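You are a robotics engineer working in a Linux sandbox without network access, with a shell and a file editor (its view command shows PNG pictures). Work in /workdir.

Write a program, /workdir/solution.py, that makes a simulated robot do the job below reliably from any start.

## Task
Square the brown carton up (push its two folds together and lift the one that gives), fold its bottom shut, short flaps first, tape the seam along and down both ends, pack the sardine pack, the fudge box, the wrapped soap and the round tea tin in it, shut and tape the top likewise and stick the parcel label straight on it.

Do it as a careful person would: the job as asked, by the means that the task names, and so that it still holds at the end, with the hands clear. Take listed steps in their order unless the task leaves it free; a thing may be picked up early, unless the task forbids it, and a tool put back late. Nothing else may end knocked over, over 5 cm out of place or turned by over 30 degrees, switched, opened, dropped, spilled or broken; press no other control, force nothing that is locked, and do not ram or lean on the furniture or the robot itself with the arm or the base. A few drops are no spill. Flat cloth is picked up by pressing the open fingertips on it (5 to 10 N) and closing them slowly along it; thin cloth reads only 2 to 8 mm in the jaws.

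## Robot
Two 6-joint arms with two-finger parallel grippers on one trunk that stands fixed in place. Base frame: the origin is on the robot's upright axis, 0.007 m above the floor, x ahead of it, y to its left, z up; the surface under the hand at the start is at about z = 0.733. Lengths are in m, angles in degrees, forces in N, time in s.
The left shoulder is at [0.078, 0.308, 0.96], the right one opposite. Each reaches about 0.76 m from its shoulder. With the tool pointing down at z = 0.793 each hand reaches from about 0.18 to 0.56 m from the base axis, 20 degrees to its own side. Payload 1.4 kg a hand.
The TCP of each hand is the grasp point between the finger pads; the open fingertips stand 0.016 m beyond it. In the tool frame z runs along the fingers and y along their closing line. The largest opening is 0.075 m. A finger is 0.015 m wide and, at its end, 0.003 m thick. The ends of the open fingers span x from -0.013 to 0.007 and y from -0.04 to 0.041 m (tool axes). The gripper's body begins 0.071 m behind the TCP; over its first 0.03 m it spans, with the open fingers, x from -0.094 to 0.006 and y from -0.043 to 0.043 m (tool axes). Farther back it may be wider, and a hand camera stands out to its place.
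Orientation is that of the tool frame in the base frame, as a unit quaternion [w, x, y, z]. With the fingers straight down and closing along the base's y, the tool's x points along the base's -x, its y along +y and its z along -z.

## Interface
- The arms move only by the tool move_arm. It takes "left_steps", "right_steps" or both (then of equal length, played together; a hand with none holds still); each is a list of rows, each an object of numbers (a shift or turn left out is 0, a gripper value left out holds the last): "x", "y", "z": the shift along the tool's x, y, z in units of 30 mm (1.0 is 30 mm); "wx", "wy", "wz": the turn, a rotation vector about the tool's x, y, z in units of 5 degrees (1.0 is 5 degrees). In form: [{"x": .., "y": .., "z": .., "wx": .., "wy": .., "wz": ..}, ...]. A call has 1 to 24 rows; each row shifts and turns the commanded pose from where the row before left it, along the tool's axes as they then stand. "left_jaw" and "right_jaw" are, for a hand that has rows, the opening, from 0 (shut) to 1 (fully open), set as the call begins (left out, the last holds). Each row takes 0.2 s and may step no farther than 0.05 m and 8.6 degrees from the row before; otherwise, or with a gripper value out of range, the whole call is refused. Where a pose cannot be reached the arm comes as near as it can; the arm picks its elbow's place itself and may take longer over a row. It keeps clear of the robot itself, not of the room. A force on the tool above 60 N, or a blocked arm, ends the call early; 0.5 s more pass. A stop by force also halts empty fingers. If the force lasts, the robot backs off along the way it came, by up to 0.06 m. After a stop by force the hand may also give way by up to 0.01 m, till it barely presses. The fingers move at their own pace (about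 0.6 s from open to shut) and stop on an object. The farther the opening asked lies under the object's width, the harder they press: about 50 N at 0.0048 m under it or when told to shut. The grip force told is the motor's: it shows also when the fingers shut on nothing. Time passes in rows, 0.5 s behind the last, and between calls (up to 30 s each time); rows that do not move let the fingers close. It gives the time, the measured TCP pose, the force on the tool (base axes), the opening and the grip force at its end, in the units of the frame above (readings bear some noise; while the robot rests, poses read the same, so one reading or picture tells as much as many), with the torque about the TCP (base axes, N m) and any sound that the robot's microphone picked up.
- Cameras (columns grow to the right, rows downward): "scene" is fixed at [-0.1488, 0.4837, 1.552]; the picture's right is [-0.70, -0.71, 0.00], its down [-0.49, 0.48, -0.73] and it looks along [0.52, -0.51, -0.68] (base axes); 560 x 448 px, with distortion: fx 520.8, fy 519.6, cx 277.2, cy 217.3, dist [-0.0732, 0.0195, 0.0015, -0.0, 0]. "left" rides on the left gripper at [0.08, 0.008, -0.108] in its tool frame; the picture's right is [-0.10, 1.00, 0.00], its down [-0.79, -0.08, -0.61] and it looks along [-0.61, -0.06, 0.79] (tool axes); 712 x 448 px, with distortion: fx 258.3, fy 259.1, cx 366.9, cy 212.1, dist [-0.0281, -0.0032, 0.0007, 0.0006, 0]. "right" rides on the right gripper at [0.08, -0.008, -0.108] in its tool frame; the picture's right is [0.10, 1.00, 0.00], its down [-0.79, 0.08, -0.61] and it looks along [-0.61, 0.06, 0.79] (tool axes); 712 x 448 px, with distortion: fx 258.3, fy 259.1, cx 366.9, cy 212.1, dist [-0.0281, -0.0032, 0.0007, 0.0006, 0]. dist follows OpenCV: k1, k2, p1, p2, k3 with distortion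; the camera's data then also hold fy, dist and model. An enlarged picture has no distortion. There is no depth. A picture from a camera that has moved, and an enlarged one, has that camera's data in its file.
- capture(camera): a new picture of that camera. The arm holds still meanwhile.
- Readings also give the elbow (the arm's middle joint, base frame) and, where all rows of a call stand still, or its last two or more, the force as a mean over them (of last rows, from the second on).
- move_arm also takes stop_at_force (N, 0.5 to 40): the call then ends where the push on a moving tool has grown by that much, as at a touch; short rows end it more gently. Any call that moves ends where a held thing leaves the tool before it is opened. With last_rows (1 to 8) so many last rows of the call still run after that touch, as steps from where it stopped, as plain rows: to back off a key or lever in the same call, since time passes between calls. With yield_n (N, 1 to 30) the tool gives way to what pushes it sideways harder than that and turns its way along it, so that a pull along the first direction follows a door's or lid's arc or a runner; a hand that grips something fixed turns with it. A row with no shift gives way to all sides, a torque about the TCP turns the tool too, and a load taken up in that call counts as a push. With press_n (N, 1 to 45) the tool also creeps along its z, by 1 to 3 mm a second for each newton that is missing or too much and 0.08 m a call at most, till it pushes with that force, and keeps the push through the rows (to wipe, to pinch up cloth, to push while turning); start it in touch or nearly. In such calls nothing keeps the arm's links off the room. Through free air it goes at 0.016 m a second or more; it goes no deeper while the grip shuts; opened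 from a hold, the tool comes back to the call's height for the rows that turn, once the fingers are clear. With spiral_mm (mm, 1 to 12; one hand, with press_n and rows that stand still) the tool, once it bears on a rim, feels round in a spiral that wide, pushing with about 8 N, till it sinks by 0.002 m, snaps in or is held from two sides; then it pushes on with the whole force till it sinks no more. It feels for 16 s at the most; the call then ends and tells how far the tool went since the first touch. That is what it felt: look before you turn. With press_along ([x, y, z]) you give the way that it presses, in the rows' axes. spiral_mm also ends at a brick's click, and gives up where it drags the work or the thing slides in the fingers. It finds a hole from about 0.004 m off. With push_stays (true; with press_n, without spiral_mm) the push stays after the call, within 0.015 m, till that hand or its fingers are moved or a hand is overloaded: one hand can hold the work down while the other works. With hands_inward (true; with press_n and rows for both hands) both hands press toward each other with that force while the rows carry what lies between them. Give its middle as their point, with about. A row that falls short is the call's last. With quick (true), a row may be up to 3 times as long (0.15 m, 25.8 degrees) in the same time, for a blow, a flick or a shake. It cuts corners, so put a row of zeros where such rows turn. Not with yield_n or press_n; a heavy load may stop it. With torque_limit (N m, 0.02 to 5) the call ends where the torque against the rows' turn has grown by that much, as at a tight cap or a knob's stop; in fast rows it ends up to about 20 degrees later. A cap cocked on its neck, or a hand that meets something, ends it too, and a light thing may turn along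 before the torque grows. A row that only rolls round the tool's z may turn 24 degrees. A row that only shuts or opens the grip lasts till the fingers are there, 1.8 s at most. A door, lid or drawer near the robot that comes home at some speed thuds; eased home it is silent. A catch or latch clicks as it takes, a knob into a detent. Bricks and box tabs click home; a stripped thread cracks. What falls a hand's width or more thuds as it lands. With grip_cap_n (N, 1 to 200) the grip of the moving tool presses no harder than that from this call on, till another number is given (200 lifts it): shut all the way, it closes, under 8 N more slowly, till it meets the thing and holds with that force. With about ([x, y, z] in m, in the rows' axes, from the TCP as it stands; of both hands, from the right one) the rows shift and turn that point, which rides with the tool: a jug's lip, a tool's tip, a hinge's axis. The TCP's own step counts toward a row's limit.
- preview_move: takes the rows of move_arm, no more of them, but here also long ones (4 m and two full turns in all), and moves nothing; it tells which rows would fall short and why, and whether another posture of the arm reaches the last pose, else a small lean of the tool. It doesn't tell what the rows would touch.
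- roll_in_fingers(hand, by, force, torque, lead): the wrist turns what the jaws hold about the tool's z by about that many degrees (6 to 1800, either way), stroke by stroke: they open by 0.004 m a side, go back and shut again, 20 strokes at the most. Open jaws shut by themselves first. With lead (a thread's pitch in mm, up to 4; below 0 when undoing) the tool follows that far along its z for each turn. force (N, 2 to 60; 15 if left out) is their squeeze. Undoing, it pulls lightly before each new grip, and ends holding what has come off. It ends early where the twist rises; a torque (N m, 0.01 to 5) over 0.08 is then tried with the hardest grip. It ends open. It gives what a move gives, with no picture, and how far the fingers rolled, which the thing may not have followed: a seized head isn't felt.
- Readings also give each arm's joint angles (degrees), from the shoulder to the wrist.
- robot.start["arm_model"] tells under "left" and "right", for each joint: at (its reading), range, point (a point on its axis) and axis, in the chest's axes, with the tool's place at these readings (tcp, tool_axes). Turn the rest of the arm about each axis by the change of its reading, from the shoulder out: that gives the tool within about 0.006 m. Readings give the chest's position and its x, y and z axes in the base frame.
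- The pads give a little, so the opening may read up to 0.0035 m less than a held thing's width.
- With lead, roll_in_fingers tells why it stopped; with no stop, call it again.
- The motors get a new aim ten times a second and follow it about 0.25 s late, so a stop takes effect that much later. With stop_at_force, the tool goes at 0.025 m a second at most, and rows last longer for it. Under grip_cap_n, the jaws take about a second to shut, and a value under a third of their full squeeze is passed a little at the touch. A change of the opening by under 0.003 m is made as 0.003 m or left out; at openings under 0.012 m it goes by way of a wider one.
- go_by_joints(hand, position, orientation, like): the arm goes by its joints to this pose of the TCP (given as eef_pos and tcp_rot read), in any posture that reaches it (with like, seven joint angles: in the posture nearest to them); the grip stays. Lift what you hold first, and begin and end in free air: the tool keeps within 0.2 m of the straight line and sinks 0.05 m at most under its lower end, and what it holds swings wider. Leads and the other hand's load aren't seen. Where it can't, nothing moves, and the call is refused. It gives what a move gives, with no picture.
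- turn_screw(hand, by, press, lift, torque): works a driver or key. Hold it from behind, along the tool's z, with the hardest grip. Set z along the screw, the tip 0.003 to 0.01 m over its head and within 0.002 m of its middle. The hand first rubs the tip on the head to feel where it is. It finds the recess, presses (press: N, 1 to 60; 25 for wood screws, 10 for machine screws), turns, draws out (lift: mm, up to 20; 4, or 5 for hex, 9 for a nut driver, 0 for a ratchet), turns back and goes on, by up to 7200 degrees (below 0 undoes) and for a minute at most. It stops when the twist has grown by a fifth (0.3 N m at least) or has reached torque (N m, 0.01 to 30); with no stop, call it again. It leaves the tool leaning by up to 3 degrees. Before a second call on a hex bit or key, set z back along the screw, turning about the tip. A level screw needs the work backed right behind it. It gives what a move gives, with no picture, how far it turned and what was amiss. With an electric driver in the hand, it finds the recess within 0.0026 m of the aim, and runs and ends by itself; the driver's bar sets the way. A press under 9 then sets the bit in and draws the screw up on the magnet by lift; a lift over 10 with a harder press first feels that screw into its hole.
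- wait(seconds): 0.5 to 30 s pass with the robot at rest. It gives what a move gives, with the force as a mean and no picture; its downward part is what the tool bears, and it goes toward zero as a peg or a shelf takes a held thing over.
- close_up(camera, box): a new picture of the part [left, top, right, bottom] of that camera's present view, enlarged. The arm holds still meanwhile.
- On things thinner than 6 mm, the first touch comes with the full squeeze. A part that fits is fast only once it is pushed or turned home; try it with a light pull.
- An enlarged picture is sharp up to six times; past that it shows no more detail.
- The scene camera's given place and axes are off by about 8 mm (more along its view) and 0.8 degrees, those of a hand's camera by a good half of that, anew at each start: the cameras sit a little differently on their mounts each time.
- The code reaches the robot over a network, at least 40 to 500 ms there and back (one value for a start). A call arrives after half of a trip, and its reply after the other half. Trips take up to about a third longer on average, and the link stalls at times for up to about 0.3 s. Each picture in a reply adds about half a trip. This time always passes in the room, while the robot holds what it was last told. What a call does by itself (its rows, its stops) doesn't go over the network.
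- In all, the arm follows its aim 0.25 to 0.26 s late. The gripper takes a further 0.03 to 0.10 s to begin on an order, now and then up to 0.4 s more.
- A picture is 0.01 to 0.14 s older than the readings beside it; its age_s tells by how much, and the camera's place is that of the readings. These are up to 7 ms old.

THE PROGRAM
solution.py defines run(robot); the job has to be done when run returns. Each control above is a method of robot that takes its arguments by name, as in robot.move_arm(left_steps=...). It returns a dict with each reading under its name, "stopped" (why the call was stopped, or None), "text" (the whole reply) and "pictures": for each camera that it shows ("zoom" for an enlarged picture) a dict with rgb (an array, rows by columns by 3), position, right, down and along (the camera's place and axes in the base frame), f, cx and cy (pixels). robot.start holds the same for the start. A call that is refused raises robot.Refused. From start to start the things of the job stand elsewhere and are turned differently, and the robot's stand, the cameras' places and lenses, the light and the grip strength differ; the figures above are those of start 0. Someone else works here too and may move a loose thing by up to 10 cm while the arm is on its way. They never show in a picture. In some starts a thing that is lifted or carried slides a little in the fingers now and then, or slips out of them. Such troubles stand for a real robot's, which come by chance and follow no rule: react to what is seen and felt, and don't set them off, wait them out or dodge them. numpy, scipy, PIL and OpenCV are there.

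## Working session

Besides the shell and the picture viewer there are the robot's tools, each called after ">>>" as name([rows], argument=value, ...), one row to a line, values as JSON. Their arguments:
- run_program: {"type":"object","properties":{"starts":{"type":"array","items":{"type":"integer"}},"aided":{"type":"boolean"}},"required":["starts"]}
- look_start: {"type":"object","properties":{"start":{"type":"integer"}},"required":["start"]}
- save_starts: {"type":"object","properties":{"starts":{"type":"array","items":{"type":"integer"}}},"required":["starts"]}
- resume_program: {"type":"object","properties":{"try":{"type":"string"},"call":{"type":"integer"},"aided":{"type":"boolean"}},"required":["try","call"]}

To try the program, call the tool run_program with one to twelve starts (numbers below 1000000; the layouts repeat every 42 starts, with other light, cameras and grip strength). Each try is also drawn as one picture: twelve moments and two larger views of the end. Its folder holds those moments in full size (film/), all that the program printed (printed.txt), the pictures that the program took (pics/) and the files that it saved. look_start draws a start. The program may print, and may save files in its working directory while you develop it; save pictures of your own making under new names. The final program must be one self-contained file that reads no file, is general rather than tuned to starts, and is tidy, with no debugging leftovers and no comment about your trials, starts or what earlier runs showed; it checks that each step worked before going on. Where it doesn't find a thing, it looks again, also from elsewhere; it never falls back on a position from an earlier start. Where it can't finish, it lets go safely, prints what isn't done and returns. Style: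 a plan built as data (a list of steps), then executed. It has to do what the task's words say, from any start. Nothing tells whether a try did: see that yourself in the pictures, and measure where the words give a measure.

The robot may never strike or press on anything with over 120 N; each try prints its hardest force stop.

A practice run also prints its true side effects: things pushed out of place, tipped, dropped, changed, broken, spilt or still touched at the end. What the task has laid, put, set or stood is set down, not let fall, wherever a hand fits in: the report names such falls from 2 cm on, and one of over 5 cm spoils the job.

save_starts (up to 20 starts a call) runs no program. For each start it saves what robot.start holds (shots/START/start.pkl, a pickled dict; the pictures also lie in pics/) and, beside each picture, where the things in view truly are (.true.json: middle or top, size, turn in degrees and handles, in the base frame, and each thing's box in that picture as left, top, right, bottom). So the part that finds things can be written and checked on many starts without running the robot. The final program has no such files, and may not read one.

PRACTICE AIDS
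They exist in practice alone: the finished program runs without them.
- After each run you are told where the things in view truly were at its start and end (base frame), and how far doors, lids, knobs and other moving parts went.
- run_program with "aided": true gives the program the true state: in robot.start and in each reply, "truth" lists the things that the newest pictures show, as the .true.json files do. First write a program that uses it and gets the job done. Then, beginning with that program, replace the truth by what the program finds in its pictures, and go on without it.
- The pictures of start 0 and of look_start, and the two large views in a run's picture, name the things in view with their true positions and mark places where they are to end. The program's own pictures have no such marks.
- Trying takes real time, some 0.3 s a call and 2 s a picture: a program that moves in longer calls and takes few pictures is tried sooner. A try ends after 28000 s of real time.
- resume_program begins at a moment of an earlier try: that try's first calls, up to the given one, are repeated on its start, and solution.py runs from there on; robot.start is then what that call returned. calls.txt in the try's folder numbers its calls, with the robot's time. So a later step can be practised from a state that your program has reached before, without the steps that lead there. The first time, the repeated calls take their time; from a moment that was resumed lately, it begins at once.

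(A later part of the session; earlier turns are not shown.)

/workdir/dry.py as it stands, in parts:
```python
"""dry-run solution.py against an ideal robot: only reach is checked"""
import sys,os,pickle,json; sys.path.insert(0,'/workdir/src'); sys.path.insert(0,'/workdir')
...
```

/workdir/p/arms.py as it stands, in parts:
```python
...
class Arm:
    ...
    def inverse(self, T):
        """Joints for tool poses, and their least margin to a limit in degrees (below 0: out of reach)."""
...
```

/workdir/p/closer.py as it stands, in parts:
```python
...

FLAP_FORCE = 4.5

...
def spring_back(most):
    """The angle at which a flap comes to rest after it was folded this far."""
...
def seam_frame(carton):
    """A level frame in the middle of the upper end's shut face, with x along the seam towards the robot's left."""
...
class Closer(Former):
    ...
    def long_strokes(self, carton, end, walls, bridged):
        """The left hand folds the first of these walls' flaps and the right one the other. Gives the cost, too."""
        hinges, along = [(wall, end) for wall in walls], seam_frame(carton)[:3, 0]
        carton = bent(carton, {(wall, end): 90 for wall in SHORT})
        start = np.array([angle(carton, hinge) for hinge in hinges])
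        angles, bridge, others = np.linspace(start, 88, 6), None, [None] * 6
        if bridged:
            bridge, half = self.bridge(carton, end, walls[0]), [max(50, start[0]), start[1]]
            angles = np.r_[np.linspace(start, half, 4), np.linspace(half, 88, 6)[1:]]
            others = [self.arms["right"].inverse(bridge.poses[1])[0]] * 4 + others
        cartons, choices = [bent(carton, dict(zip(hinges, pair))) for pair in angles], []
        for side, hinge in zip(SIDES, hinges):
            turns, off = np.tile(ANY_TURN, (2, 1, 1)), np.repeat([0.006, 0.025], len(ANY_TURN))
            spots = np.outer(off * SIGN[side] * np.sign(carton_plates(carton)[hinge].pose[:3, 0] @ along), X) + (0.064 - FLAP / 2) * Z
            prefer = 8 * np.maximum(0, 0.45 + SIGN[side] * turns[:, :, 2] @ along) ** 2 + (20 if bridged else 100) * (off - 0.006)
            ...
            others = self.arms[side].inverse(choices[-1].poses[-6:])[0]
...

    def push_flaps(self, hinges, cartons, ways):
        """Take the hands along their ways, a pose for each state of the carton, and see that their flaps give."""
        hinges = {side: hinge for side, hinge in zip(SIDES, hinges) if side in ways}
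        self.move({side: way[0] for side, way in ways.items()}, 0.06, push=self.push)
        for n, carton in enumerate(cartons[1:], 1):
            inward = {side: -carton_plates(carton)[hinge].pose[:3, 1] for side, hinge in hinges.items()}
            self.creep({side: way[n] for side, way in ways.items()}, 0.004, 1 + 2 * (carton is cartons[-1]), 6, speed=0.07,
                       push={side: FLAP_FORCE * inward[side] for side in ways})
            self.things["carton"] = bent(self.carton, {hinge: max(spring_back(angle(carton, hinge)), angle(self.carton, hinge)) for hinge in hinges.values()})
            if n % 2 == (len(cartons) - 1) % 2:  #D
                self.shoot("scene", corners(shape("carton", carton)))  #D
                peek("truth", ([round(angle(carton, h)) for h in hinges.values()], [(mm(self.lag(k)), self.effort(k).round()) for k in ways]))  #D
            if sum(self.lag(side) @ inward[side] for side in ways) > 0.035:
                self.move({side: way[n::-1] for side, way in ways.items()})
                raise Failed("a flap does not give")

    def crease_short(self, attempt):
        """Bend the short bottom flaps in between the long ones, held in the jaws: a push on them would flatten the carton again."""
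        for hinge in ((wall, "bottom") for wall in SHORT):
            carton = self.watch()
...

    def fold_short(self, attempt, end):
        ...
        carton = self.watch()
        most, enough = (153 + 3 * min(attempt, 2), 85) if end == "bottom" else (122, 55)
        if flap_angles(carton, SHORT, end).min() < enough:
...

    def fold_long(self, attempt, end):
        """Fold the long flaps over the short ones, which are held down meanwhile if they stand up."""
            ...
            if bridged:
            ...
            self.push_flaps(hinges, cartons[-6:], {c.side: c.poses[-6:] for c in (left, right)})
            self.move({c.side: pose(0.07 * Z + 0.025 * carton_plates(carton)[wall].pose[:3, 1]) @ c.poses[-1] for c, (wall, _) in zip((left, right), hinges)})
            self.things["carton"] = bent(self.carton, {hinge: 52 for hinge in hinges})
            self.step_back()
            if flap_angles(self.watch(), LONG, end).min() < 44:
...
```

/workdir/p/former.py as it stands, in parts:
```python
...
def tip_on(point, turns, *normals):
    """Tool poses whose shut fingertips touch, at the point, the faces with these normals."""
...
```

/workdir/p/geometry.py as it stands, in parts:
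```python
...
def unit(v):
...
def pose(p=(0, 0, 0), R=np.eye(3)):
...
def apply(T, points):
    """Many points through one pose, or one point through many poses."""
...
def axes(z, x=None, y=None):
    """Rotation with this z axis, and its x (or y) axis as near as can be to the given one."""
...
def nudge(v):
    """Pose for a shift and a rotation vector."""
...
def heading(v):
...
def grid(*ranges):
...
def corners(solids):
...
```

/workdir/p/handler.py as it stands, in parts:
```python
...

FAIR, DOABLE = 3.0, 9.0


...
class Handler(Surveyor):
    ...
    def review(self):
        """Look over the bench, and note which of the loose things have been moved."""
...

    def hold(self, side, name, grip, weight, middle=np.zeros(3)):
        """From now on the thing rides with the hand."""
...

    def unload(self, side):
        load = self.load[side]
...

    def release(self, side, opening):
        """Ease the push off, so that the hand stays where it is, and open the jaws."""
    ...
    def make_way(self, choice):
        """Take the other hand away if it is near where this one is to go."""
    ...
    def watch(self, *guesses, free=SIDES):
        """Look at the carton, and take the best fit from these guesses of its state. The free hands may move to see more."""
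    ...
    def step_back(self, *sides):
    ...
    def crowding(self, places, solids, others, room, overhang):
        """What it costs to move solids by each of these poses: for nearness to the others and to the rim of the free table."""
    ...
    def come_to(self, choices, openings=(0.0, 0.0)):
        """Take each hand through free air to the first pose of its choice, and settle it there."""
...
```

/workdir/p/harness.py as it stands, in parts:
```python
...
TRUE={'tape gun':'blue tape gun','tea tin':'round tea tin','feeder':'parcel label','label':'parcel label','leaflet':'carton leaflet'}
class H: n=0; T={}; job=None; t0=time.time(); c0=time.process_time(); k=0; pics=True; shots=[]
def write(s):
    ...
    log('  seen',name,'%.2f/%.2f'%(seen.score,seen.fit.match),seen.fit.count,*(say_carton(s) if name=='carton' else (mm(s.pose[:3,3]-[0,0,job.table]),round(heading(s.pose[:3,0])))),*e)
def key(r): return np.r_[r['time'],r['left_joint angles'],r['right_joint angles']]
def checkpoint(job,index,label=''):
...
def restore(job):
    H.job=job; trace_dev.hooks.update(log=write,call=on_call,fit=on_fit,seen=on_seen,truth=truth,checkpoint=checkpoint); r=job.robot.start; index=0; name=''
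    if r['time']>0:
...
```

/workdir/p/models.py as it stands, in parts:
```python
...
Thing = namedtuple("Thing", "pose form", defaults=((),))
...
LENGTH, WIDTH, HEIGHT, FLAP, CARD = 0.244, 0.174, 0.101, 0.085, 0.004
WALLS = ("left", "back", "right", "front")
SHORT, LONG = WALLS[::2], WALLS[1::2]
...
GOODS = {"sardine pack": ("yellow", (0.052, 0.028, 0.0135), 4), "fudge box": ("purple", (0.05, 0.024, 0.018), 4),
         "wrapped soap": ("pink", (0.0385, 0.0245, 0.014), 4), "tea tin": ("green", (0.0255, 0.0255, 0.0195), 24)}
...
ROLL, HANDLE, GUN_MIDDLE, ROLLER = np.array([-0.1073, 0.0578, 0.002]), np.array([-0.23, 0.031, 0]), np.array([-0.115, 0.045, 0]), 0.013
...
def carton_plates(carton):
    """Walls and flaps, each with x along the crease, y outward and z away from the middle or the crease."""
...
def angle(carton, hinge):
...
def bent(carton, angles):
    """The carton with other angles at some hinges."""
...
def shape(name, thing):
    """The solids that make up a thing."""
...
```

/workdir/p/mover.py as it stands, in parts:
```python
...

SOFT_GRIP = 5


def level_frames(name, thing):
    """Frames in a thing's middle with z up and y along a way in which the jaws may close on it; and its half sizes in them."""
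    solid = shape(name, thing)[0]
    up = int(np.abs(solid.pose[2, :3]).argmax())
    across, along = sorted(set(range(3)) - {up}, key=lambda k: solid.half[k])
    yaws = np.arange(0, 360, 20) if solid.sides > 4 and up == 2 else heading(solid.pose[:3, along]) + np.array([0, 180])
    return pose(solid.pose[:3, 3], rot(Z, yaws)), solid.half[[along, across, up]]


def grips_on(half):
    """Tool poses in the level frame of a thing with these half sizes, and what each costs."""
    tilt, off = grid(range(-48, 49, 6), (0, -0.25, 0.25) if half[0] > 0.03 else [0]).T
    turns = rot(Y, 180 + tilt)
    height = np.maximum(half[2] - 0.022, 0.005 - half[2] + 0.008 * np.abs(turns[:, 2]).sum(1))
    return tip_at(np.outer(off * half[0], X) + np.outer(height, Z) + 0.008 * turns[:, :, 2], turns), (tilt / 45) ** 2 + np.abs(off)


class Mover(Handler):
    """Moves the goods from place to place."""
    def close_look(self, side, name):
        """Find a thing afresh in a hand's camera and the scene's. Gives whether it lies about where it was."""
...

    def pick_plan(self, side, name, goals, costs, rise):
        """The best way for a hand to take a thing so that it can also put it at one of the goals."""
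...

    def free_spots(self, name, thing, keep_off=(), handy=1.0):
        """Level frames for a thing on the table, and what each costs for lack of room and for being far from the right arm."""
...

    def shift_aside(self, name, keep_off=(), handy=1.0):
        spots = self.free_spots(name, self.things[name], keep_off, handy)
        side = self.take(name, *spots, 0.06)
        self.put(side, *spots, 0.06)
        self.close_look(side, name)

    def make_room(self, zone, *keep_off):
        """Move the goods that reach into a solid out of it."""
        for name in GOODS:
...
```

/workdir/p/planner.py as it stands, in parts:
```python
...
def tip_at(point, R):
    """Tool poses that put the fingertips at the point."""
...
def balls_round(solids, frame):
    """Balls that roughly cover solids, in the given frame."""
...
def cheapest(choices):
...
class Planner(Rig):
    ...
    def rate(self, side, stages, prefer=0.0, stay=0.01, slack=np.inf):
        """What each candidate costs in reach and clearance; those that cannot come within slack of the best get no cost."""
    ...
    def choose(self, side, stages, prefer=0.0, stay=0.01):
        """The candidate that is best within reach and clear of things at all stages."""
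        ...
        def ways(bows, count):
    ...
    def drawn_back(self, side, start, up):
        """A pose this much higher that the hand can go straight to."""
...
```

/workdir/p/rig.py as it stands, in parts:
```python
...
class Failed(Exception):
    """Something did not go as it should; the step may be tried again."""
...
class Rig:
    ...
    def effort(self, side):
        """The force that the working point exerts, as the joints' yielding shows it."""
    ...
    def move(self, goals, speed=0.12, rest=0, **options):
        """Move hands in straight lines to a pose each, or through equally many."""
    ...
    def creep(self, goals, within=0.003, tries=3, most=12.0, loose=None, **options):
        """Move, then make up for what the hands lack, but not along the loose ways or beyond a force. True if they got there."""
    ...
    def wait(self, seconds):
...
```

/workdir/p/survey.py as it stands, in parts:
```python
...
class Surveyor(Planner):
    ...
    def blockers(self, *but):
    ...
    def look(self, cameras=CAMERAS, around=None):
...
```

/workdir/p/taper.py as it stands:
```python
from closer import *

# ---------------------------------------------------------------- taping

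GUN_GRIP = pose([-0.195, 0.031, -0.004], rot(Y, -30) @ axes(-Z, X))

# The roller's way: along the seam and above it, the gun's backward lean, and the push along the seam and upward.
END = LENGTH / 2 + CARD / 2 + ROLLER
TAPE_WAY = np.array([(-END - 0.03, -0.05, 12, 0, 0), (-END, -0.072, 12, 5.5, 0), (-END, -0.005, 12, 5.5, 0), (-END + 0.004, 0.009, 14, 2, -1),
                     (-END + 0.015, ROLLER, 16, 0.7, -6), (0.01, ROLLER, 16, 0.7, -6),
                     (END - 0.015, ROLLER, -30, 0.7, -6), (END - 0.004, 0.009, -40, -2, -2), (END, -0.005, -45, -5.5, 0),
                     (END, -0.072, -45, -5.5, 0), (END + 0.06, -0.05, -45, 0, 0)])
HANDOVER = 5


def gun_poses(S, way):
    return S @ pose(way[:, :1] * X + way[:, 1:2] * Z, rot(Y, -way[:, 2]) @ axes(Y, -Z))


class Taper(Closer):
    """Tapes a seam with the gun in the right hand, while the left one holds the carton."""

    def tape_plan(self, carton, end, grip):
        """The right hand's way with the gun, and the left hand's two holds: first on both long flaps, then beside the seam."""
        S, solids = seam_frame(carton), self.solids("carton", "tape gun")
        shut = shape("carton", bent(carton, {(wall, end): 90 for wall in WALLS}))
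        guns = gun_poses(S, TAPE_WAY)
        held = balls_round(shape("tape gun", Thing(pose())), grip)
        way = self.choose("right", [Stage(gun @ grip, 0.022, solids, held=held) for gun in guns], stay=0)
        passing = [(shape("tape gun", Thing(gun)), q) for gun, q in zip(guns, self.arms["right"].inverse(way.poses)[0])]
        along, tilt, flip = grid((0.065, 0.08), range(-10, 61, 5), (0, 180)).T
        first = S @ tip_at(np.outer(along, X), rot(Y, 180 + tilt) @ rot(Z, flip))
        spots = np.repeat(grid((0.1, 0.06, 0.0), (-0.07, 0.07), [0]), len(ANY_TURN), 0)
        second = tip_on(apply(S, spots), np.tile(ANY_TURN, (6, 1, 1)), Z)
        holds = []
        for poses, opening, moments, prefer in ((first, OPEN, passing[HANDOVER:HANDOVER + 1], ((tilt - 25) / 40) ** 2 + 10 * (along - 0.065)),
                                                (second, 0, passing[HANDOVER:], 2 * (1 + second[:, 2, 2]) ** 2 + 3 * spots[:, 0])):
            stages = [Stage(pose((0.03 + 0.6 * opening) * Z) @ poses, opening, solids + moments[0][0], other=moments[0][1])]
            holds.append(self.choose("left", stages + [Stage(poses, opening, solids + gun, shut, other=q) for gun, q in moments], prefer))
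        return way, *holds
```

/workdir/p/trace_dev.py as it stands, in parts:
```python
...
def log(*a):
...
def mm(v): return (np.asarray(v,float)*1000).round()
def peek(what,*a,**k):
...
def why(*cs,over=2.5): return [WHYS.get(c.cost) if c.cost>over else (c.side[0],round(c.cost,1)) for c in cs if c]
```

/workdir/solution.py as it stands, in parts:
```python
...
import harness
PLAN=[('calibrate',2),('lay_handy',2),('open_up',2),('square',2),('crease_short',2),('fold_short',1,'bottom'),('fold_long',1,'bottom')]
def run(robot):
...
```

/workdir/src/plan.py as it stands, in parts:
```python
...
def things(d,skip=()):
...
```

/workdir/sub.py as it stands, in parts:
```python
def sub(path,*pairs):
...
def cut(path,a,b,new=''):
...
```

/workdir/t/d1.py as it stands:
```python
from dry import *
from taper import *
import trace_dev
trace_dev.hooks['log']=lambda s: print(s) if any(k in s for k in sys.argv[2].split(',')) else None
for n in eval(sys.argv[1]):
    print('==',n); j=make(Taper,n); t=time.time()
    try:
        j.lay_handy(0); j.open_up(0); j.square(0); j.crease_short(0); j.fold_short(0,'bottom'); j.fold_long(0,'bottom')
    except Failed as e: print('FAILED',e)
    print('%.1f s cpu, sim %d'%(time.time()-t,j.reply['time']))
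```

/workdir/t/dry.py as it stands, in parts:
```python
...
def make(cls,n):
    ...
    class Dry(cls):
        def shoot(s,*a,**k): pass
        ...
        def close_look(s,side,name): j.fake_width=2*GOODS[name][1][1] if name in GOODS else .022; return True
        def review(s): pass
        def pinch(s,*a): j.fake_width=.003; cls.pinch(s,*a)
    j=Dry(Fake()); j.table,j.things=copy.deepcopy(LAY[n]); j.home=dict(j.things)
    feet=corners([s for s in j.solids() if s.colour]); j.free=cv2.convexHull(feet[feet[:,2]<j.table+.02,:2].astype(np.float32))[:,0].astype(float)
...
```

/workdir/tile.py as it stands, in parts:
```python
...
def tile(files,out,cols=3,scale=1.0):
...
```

```bash
cd /workdir && python3 - <<'E'
from sub import *
# ---- closer: adaptive force, common leaving
cut('p/closer.py','    def push_flaps','    def crease_short','''    def push_flaps(self, hinges, cartons, ways):
        """Take the hands along their ways, a pose for each state of the carton, and push as hard as their flaps need."""
        hinges, force = dict(zip(ways, hinges)), FLAP_FORCES[hinges[0][0] in LONG]
        self.move({side: way[0] for side, way in ways.items()}, 0.06, push=self.push)
        for n, carton in enumerate(cartons):
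            inward = {side: -carton_plates(carton)[hinge].pose[:3, 1] for side, hinge in hinges.items()}
            self.creep({side: way[n] for side, way in ways.items()}, 0.004, 1 + 2 * (carton is cartons[-1]), 6, speed=0.06,
                       push={side: force * (1 if n else 0.5) * inward[side] for side in ways})
            self.things["carton"] = bent(self.carton, {hinge: max(spring_back(angle(carton, hinge)), angle(self.carton, hinge)) for hinge in hinges.values()})
            if n % 2 == (len(cartons) - 1) % 2:  #D
                self.shoot("scene", corners(shape("carton", carton)))  #D
                peek("truth", ([round(angle(carton, h)) for h in hinges.values()], force, [(mm(self.lag(k)), self.effort(k).round()) for k in ways]))  #D
            behind = np.mean([self.lag(side) @ inward[side] for side in ways])
            force = np.clip(force + 200 * behind * (n > 0), 2, 11)
            if behind > 0.025:
                self.move({side: way[n::-1] for side, way in ways.items()})
                raise Failed("a flap does not give")

''')
sub('p/closer.py',('FLAP_FORCE = 4.5','# What it takes at a fingertip to fold a short flap and a long one.\nFLAP_FORCES = 4.5, 7.0'),
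('''            self.move({c.side: pose(0.07 * Z + 0.025 * carton_plates(carton)[wall].pose[:3, 1]) @ c.poses[-1] for c, (wall, _) in zip((left, right), hinges)})
            self.things["carton"] = bent(self.carton, {hinge: 52 for hinge in hinges})
''','''            self.wait(10)
            self.move({c.side: c.poses[-2:-4:-1] for c in (left, right)}, 0.04)
            self.move({c.side: pose(0.05 * Z + 0.015 * carton_plates(carton)[wall].pose[:3, 1]) @ c.poses[-3] for c, (wall, _) in zip((left, right), hinges)})
            self.things["carton"] = bent(self.carton, {hinge: 56 for hinge in hinges})
'''),
('np.linspace(start, 88, 6), None','np.linspace(start, 91, 6), None'),('np.linspace(half, 88, 6)','np.linspace(half, 91, 6)'),
('(153 + 3 * min(attempt, 2), 85)','(147 + 5 * min(attempt, 2), 85)'))
# ---- handler: holding
cut('p/handler.py','    def hold(','    def unload','''    def hold(self, side, name, thing, grip):
        """From now on the thing, given in the tool's frame, rides with the hand."""
        self.things.pop(name, None)
        weight, middle, point = (GUN_WEIGHT, apply(thing.pose, GUN_MIDDLE), thing.pose[:3, 3]) if name == "tape gun" else (0.8 * (name in GOODS), TIP, TIP)
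        self.load[side] = Load(balls_round(shape(name, thing), pose()), weight, middle, TIP, name, thing, grip)

    def check_held(self, side):
        """See that the hand still has its thing, and how that sits in the jaws by now."""
        load, hand = self.load[side], self.hand(side)
        if self.opening(side) < 0.012:
            raise Failed(f"the {load.name} slipped out of the jaws")

        def slid(v, frame=hand):
            return load.thing._replace(pose=frame @ nudge(v) @ load.thing.pose)

        views = self.look(around=corners(shape(load.name, slid(np.zeros(6)))))
        result = fit(views, lambda v: shape(load.name, slid(v)), np.zeros(6), [0.006, 0.002, 0.006, 0.02, 0.15, 0.02], self.blockers(), 0.006)
        peek("fit", load.name, views, result.eyes, shape(load.name, slid(result.values)), result.match)  #D
        log("   held", load.name, result.match, result.count, mm(result.values[:3]), np.degrees(result.values[3:]).round(), peek("held", load.name, slid(result.values)))  #D
        if result.match > 0.4:
            self.hold(side, load.name, slid(result.values, pose()), load.grip @ inv(nudge(result.values)))

''')
sub('p/handler.py',('''        weight, middle, point = (GUN_WEIGHT, apply(thing.pose, GUN_MIDDLE), thing.pose[:3, 3]) if name == "tape gun" else (0.8 * (name in GOODS), TIP, TIP)
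''','''        weight, middle = (GUN_WEIGHT, apply(thing.pose, GUN_MIDDLE)) if name == "tape gun" else (0.8 * (name in GOODS), TIP)
'''),('FAIR, DOABLE = 3.0, 9.0','FAIR, DOABLE = 3.0, 9.0\nGUN_WEIGHT = 5.0'))
sub('p/harness.py',('def key(r):','''def on_held(name,thing):
    t=H.T.get(TRUE.get(name,name))
    if t is None or H.n-t['n']>3: return ''
    if name!='tape gun': return 'ERR',mm(thing.pose[:3,3]-t['centre'])
    G=thing.pose; e=apply(G,[-.1405,.0495,0])-t['centre']; e2=apply(G,[-.234,.0326,0])-t.get('handles',[[0,0,0]])[0]
    return 'ERR',mm(e),'roller',mm(2.5*e-1.5*e2)
def key(r):'''),('truth=truth,','truth=truth,held=on_held,'))
# ---- mover
cut('p/mover.py','SOFT_GRIP = 5','def grips_on','''SOFT_GRIP = 5

# Where the jaws take the gun's handle, in the gun's frame.
GUN_HOLD = pose([-0.186, 0.031, 0])

# A thing to be moved: the grips that will do and the level frames where it may end, each with their costs, and the height to come from.
Errand = namedtuple("Errand", "name grips prefer goals costs rise")


def level_frames(name, thing):
    """Frames where a thing is held, with z up and y along a way in which the jaws may close on it; and its half sizes in them."""
    if name == "tape gun":
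        return (thing.pose @ GUN_HOLD)[None], np.array([0.06, 0.011, 0.029])
    solid = shape(name, thing)[0]
    up = int(np.abs(solid.pose[2, :3]).argmax())
    across, along = sorted(set(range(3)) - {up}, key=lambda k: solid.half[k])
    yaws = np.arange(0, 360, 20) if solid.sides > 4 and up == 2 else heading(solid.pose[:3, along]) + np.array([0, 180])
    return pose(solid.pose[:3, 3], rot(Z, yaws)), solid.half[[along, across, up]]


''')
cut('p/mover.py','    def pick_plan','    def free_spots','''    def pick_plan(self, side, errand):
        """The best way for a hand to take a thing so that it can also put it at one of the goals, if there are any."""
        name, grips, prefer = errand[:3]
        frames, half = level_frames(name, self.things[name])
        if errand.goals is not None:
            pairs = (errand.goals @ grips[:, None]).reshape(-1, 4, 4)
            placing = self.rate(side, self.put_stages(errand, pairs, 2 * half[1]), np.add.outer(prefer, errand.costs).ravel(), 0, 3)
            prefer = np.minimum(placing.reshape(len(grips), -1).min(1), 99)
        lean, twist = grid((0, -9, 9), (0, -8, 8) if name == "tape gun" else [0]).T
        leans = pose(np.outer(0.0006 * np.abs(lean), Z), rot(Z, twist) @ rot(X, lean))
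        poses = ((frames @ leans[:, None]).reshape(-1, 4, 4) @ grips[:, None]).reshape(-1, 4, 4)
        prefer = np.add.outer(prefer, np.repeat(np.abs(lean) / 6 + np.abs(twist) / 10, len(frames))).ravel()
        opening = min(OPEN, 2 * half[1] + 0.024)
        choice = self.choose(side, [Stage(pose(0.045 * Z) @ poses @ pose(-0.025 * Z), opening, self.solids()), Stage(poses, opening, self.solids(name))], prefer)
        return choice.cost, choice, grips[choice.index // (len(leans) * len(frames))], frames[choice.index % len(frames)], opening

    def put_stages(self, errand, poses, width):
        return [Stage(pose(up * Z) @ poses, width + 0.012, self.solids(errand.name)) for up in (errand.rise, errand.rise / 2, 0)]

    def take(self, errand, sides=SIDES):
        """Pick a thing up with the hand that is best for the errand. Gives that hand."""
        name = errand.name
        for _ in range(4):
            cost, choice, grip, frame, opening = cheapest(self.pick_plan(side, errand) for side in sides)
            log("   pick", name, why(choice))  #D
            side = choice.side
            self.make_way(choice)
            self.come_to([choice], [opening])
            if self.close_look(side, name):
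                break
        else:
            raise Failed(f"the {name} does not stay where it was seen")
        frames, half = level_frames(name, self.things[name])
        found = frames[gap(frames, frame)[1].argmin()]
        goal = found @ inv(frame) @ choice.poses[1]
        self.creep({side: pose(0.034 * Z) @ goal}, 0.002, 2, speed=0.08)
        if not self.creep({side: goal}, 0.003, 2, 4, speed=0.035) and np.linalg.norm(self.lag(side)) > 0.008:
            raise Failed(f"the fingers met something on their way to the {name}")
        if abs(self.grip(side, 0, SOFT_GRIP if name in GOODS else 200) - 2 * half[1]) > 0.011:
            raise Failed(f"the jaws missed the {name}")
        log("   gripped", mm(self.opening(side)), mm(2 * half[1]), self.reply[side + "_gripper_force"])  #D
        self.hold(side, name, self.things[name]._replace(pose=inv(found @ grip) @ self.things[name].pose), grip)
        self.move({side: self.drawn_back(side, goal, 0.07)}, 0.06)
        self.check_held(side)
        return side

    def put_plan(self, side, errand):
        return self.choose(side, self.put_stages(errand, errand.goals @ self.load[side].grip, self.opening(side)), errand.costs)

    def put(self, side, errand):
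        """Set what the hand holds down at the best of the errand's goals."""
        choice, width = self.put_plan(side, errand), self.opening(side)
        log("   put", errand.name, why(choice), mm(errand.goals[choice.index][:3, 3]))  #D
        self.make_way(choice)
        self.come_to([choice], [None])
        self.creep({side: [choice.poses[1], pose(0.018 * Z) @ choice.poses[2]]}, 0.003, 2, 4, speed=0.08)
        self.move({side: choice.poses[2]}, GENTLY, push={side: -2.5 * Z})
        log("   landed", mm(self.lag(side)), self.effort(side).round())  #D
        if self.lag(side)[2] < -0.017:
            self.move({side: choice.poses[1::-1]}, 0.08)
            raise Failed(f"the {errand.name} met something before it was down")
        self.release(side, width + 0.013)
        self.move({side: choice.poses[1::-1]}, 0.08, grip_cap_n=200)

''')
cut('p/mover.py','    def shift_aside','    def make_room','''    def shift_aside(self, name, keep_off=(), handy=1.0):
        thing = self.things[name]
        errand = Errand(name, *grips_on(level_frames(name, thing)[1]), *self.free_spots(name, thing, keep_off, handy), 0.06)
        side = self.take(errand)
        self.put(side, errand)
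        self.close_look(side, name)

''')
open('p/taper.py','w').write('''from closer import *

# ---------------------------------------------------------------- taping

# The roller's way: along the seam and above it, the gun's backward lean, and the push along the seam and upward.
END = LENGTH / 2 + CARD / 2 + ROLLER
TAPE_WAY = np.array([(-END - 0.05, -0.03, 12, 0, 0), (-END - 0.004, -0.07, 12, 0, 0), (-END, -0.07, 12, 5.5, 0), (-END, -0.005, 12, 5.5, 0),
                     (-END, -0.003, 12, 2, 0), (-END + 0.004, 0.009, 14, 1.5, -1), (-END + 0.014, ROLLER, 16, 0.7, -6), (0.01, ROLLER, 16, 0.7, -6),
                     (END - 0.03, ROLLER, -28, 0.7, -6), (END - 0.017, ROLLER, -33, 0.3, -5), (END - 0.004, 0.009, -40, -1, -1),
                     (END, -0.007, -45, -2, 0), (END, -0.007, -45, -5.5, 0), (END, -0.07, -45, -5.5, 0), (END + 0.004, -0.07, -45, 0, 0),
                     (END + 0.06, -0.02, -45, 0, 0)])
HANDOVER = 7


def gun_poses(S, way):
    return S @ pose(way[:, :1] * X + way[:, 1:2] * Z, rot(Y, -way[:, 2]) @ axes(Y, -Z))


def gun_grips(for_taping):
    """Tool poses on the gun's handle, and what each costs. For taping, the hand's camera has to be over the roll."""
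    tilt, ahead = (grid(range(14, 30, 3), [1]) if for_taping else grid(range(-5, 36, 5), (1, -1))).T
    return pose(-0.004 * Z, rot(Y, -tilt) @ axes(-Z, ahead[:, None] * X)), ((tilt - 20) / (9 if for_taping else 40)) ** 2


class Taper(Closer):
    """Tapes a seam with the gun in the right hand, while the left one holds the carton."""

    def gun_places(self, steps):
        """Level frames for the gun, shifted and turned about its roll from where it belongs, and what each costs for lack of room."""
        gun = self.home["tape gun"]
        roll = apply(gun.pose, ROLL)
        places = pose(roll + steps * [1, 1, 0], rot(Z, steps[:, 2])) @ pose(-roll)
        return places @ gun.pose @ GUN_HOLD, self.crowding(places, shape("tape gun", gun), self.solids("tape gun"), 0.03, 0.03)

    def take_gun(self):
        """Take the gun for taping. If the wrist cannot do so where it lies, lay it more handily first."""
        errand = Errand("tape gun", *gun_grips(True), None, None, None)
        if self.pick_plan("right", errand)[0] > FAIR:
            steps = grid(np.arange(-0.12, 0.05, 0.02), np.arange(0, 0.13, 0.02), range(-10, 51, 10))
            goals, costs = self.gun_places(steps)
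            costs += self.rate("right", [Stage(goals @ errand.grips[2], OPEN, self.solids("tape gun"))], stay=0) + np.linalg.norm(steps / [0.15, 0.15, 90], axis=1)
            best = np.argsort(costs)[:20]
            aside = Errand("tape gun", *gun_grips(False), goals[best], costs[best] - costs.min(), 0.06)
            self.put(self.take(aside, ["right"]), aside)
        self.take(errand, ["right"])

    def return_gun(self, attempt):
        """Lay the gun back where it belongs; by way of another grip, if the wrist cannot do so with this one."""
        steps = grid(np.arange(-0.12, 0.05, 0.01), np.arange(-0.02, 0.13, 0.01), range(-15, 51, 5))
        goals, costs = self.gun_places(steps)
        amiss = np.linalg.norm(steps / [0.028, 0.028, 17], axis=1)
        near = Errand("tape gun", *gun_grips(False), goals, costs - costs.min() + np.minimum(amiss, 1) ** 2 + 2 * (amiss > 1) + 0.1 * amiss, 0.06)
        if self.load["right"].name:
            self.check_held("right")
            self.put("right", near)
            self.close_look("right", "tape gun")
        for again in (True, False):
            far, turned = gap(*(gun.pose @ pose(GUN_MIDDLE) for gun in (self.things["tape gun"], self.home["tape gun"])))
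            log("   gun is off by", mm(far), turned)  #D
            if far < 0.035 and turned < 21:
                return
            if again:
                home = near._replace(goals=goals[amiss < 1], costs=amiss[amiss < 1] ** 2)
                self.put(self.take(home, ["right"]), home)
                self.close_look("right", "tape gun")
        raise Failed("the tape gun is not back in its place")

    def tape_plan(self, carton, end, grip):
        """The right hand's way with the gun, and the left hand's two holds: first on both long flaps, then beside the seam."""
        S, solids = seam_frame(carton), self.solids("carton", "tape gun")
        shut = shape("carton", bent(carton, {(wall, end): 90 for wall in WALLS}))
        guns = gun_poses(S, TAPE_WAY)
        held = balls_round(shape("tape gun", Thing(pose())), grip)
        way = self.choose("right", [Stage(gun @ grip, 0.022, solids, held=held) for gun in guns], stay=0)
        passing = [(shape("tape gun", Thing(gun)), q) for gun, q in zip(guns, self.arms["right"].inverse(way.poses)[0])]
        along, tilt, flip = grid((0.065, 0.08), range(-10, 61, 5), (0, 180)).T
        first = S @ tip_at(np.outer(along, X), rot(Y, 180 + tilt) @ rot(Z, flip))
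        spots = np.repeat(grid((0.1, 0.06, 0.0), (-0.07, 0.07), [0]), len(ANY_TURN), 0)
        second = tip_on(apply(S, spots), np.tile(ANY_TURN, (6, 1, 1)), Z)
        holds = []
        for poses, opening, moments, prefer in ((first, OPEN, passing[HANDOVER:HANDOVER + 1], ((tilt - 25) / 40) ** 2 + 10 * (along - 0.065)),
                                                (second, 0, passing[HANDOVER::2], 2 * (1 + second[:, 2, 2]) ** 2 + 3 * spots[:, 0])):
            stages = [Stage(pose((0.03 + 0.6 * opening) * Z) @ poses, opening, solids + moments[0][0], other=moments[0][1])]
            holds.append(self.choose("left", stages + [Stage(poses, opening, solids + gun, shut, other=q) for gun, q in moments], prefer))
        return way, *holds

    def roll(self, S, way):
        """Run the roller along a part of its way. Gives how often the tape was heard to pay out."""
        grip, self.sounds = inv(self.load["right"].thing.pose), ""
        for start, goal in zip(way, way[1:]):
            for step in np.linspace(start, goal, int(np.linalg.norm((goal - start)[:2]) / 0.017) + 2)[1:]:
                push, heard = S[:3, :3] @ (step[3] * X + step[4] * Z), len(self.sounds)
                self.creep({"right": gun_poses(S, step[None]) @ grip}, 0.005, 2, 4, {"right": unit(push)}, speed=0.04, push={"right": push})
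                log("     roll", mm(step[:2]), mm(apply(inv(S), self.point("right"))), (self.effort("right") @ S[:3, :3]).round(), self.sounds[heard:].replace("heard: ", ""))  #D
                if self.opening("right") < 0.012:
                    raise Failed("the tape gun slipped out of the jaws")
        return self.sounds.count("rip")

    def tape(self, attempt, end):
        """Press the long flaps shut, and lay tape up one end of the carton, along the seam and down the other end."""
        if not self.load["right"].name:
            self.take_gun()
        for _ in range(2):
            way, first, second = self.tape_plan(self.watch(free=["left"]), end, inv(self.load["right"].thing.pose))
            log("   tape", why(way, first, second))  #D
            self.come_to([way, first], (None, OPEN))
            self.check_held("right")
        self.move({"left": pose(0.035 * Z) @ first.poses[1]}, 0.05)
        self.creep({"left": first.poses[1]}, 0.005, 2, loose={"left": Z}, speed=GENTLY, push={"left": -20 * Z})
        carton = self.watch(bent(self.carton, {(wall, end): 90 for wall in WALLS}), free=())
        S = seam_frame(carton)
        self.load["right"] = self.load["right"]._replace(point=self.load["right"].thing.pose[:3, 3])
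        rips = self.roll(S, TAPE_WAY[:HANDOVER + 1])
        self.move({"left": first.poses[1::-1]}, 0.05)
        self.come_to([second])
        self.creep({"left": second.poses[1]}, 0.004, 2, loose={"left": Z}, speed=0.035)
        self.move({"left": second.poses[1]}, rest=3, push={"left": -20 * Z})
        S = seam_frame(self.watch(free=()))
        rips += self.roll(S, TAPE_WAY[HANDOVER:])
        log("   rips", rips)  #D
        self.load["right"] = self.load["right"]._replace(point=TIP)
        self.move({"left": second.poses[1::-1]}, 0.05)
        self.move({"right": self.drawn_back("right", self.hand("right"), 0.06)})
        self.step_back("left")
        self.watch(free=["left"])
''')
sub('solution.py',("('fold_long',1,'bottom')","('fold_long',1,'bottom'),('tape',1,'bottom'),('return_gun',1)"))
sub('t/d1.py',("j.fold_long(0,'bottom')","j.fold_long(0,'bottom'); j.tape(0,'bottom'); j.return_gun(0)"))
sub('t/dry.py',("        def review(s): pass\n","        def review(s): pass\n        def check_held(s,side): pass\n"))
E
t/D.sh d1.py route,"tape"
```

```text
 0| pick tape gun ((r 0.7))| tape ((r 0.1) (l 0.2) (l 0.6))| tape ((r 0.1) (l 0.1) (l 0.6))| put tape gun ((r 1.8)) [433 -684 762]|8.5 s cpu, sim 419|
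 1| pick tape gun ((r 0))| tape ((r 0) (l 0.2) (l 0.9))| tape ((r 0) (l 0.1) (l 0.9))| put tape gun ((r 0.7)) [244 -683 771]|7.8 s cpu, sim 460|
 2| pick tape gun ((right 2.54 margin 2 lack [0 0] q [-76 27 23 30 21 114]))| tape ((r 0.1) (l 0.2) (l 0.7))| tape ((r 0.1) (l 0.1) (l 0.7))| put tape gun ((r 2)) [250 -668 770]|8.8 s cpu, sim 439|
 3| pick tape gun ((r 2.4))| tape ((r 0.2) (l 0.1) (l 0.6))| tape ((r 0.2) (l 0.1) (l 0.6))| put tape gun ((r 1.9)) [318 -785 770]|13.9 s cpu, sim 553|
 5| pick tape gun ((r 0.1))| tape ((r 0) (l 0.4) (l 2.4))| tape ((r 0) (l 0.4) (l 2.4))| put tape gun ((r 0.6)) [320 -722 774]|11.2 s cpu, sim 473|
 6| pick tape gun ((r 0.1))| put tape gun ((r 0)) [447 -560 777]| pick tape gun ((r 0.2))| tape ((r 0) (l 0.2) (l 1.1))| tape ((r 0) (l 0.1) (l 1))| put tape gun ((right 3.58 margin 19 lack [0 0 0] q [-43 52 -21 56 20 99])) [482 -564 777]| pick tape gun ((r 0.1))| put tape gun ((r 0)) [457 -612 777]|7.9 s cpu, sim 463|
 7| pick tape gun ((r 0))| tape ((r 0) (l 0.3) (l 0.6))| tape ((r 0) (l 0.2) (l 0.6))| put tape gun ((r 0.4)) [295 -755 765]|11.9 s cpu, sim 503|
 8| pick tape gun ((r 0.2))| tape ((r 0) (l 0.2) (l 0.6))| tape ((r 0) (l 0.1) (l 0.8))| put tape gun ((r 0.6)) [276 -685 778]|11.1 s cpu, sim 432|
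 9| pick tape gun ((r 1.1))| tape ((r 0) (l 0.2) (l 0.9))| tape ((r 0) (l 0.1) (l 0.9))| put tape gun ((r 1.5)) [502 -573 769]|8.8 s cpu, sim 383|
 10| pick tape gun ((r 0.1))| put tape gun ((r 0)) [506 -537 769]| pick tape gun ((r 0.1))| tape ((r 0) (l 0.2) (l 0.9))| tape ((r 0) (l 0.1) (l 0.9))| put tape gun ((right 3.56 margin 18 lack [0 0 0] q [-40 56 -26 57 20 100])) [506 -547 769]| pick tape gun ((r 0.2))| put tape gun ((r 0)) [510 -593 769]|9.8 s cpu, sim 493|
 11| pick tape gun ((r 0.1))| put tape gun ((r 0)) [505 -561 761]| pick tape gun ((r 0.3))| tape ((r 0) (l 0.3) (left 4.84 margin 33 lack [0 0 0 0.8 0 1] q [-29 38 -16 27 -51 11]))| tape ((r 0) (l 0.2) (left 4.81 margin 33 lack [0 0 0 0.8 0 1] q [-29 38 -16 27 -51 11]))| put tape gun ((r 2.1)) [524 -591 761]|8.4 s cpu, sim 404|
 16| pick tape gun ((r 0.1))| put tape gun ((r 0)) [367 -613 764]| pick tape gun ((r 0.1))| tape ((r 0) (l 0.2) (l 0.9))| tape ((r 0) (l 0.1) (l 0.9))| put tape gun ((right 3.49 margin 19 lack [0 0 0] q [-55 46 -7 48 20 99])) [402 -618 764]| pick tape gun ((r 0.1))| put tape gun ((r 0)) [388 -654 764]|11.2 s cpu, sim 514|
 18| pick tape gun ((r 0.1))| put tape gun ((r 0)) [439 -530 778]| pick tape gun ((r 0.1))| tape ((r 0) (l 0.2) (l 1.1))| tape ((r 0) (l 0.2) (l 1.1))| put tape gun ((right 3.52 margin 19 lack [0 0 0] q [-44 37 5 45 20 99])) [429 -520 778]| pick tape gun ((r 0.1))| put tape gun ((r 0)) [405 -565 778]|11.9 s cpu, sim 537
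```

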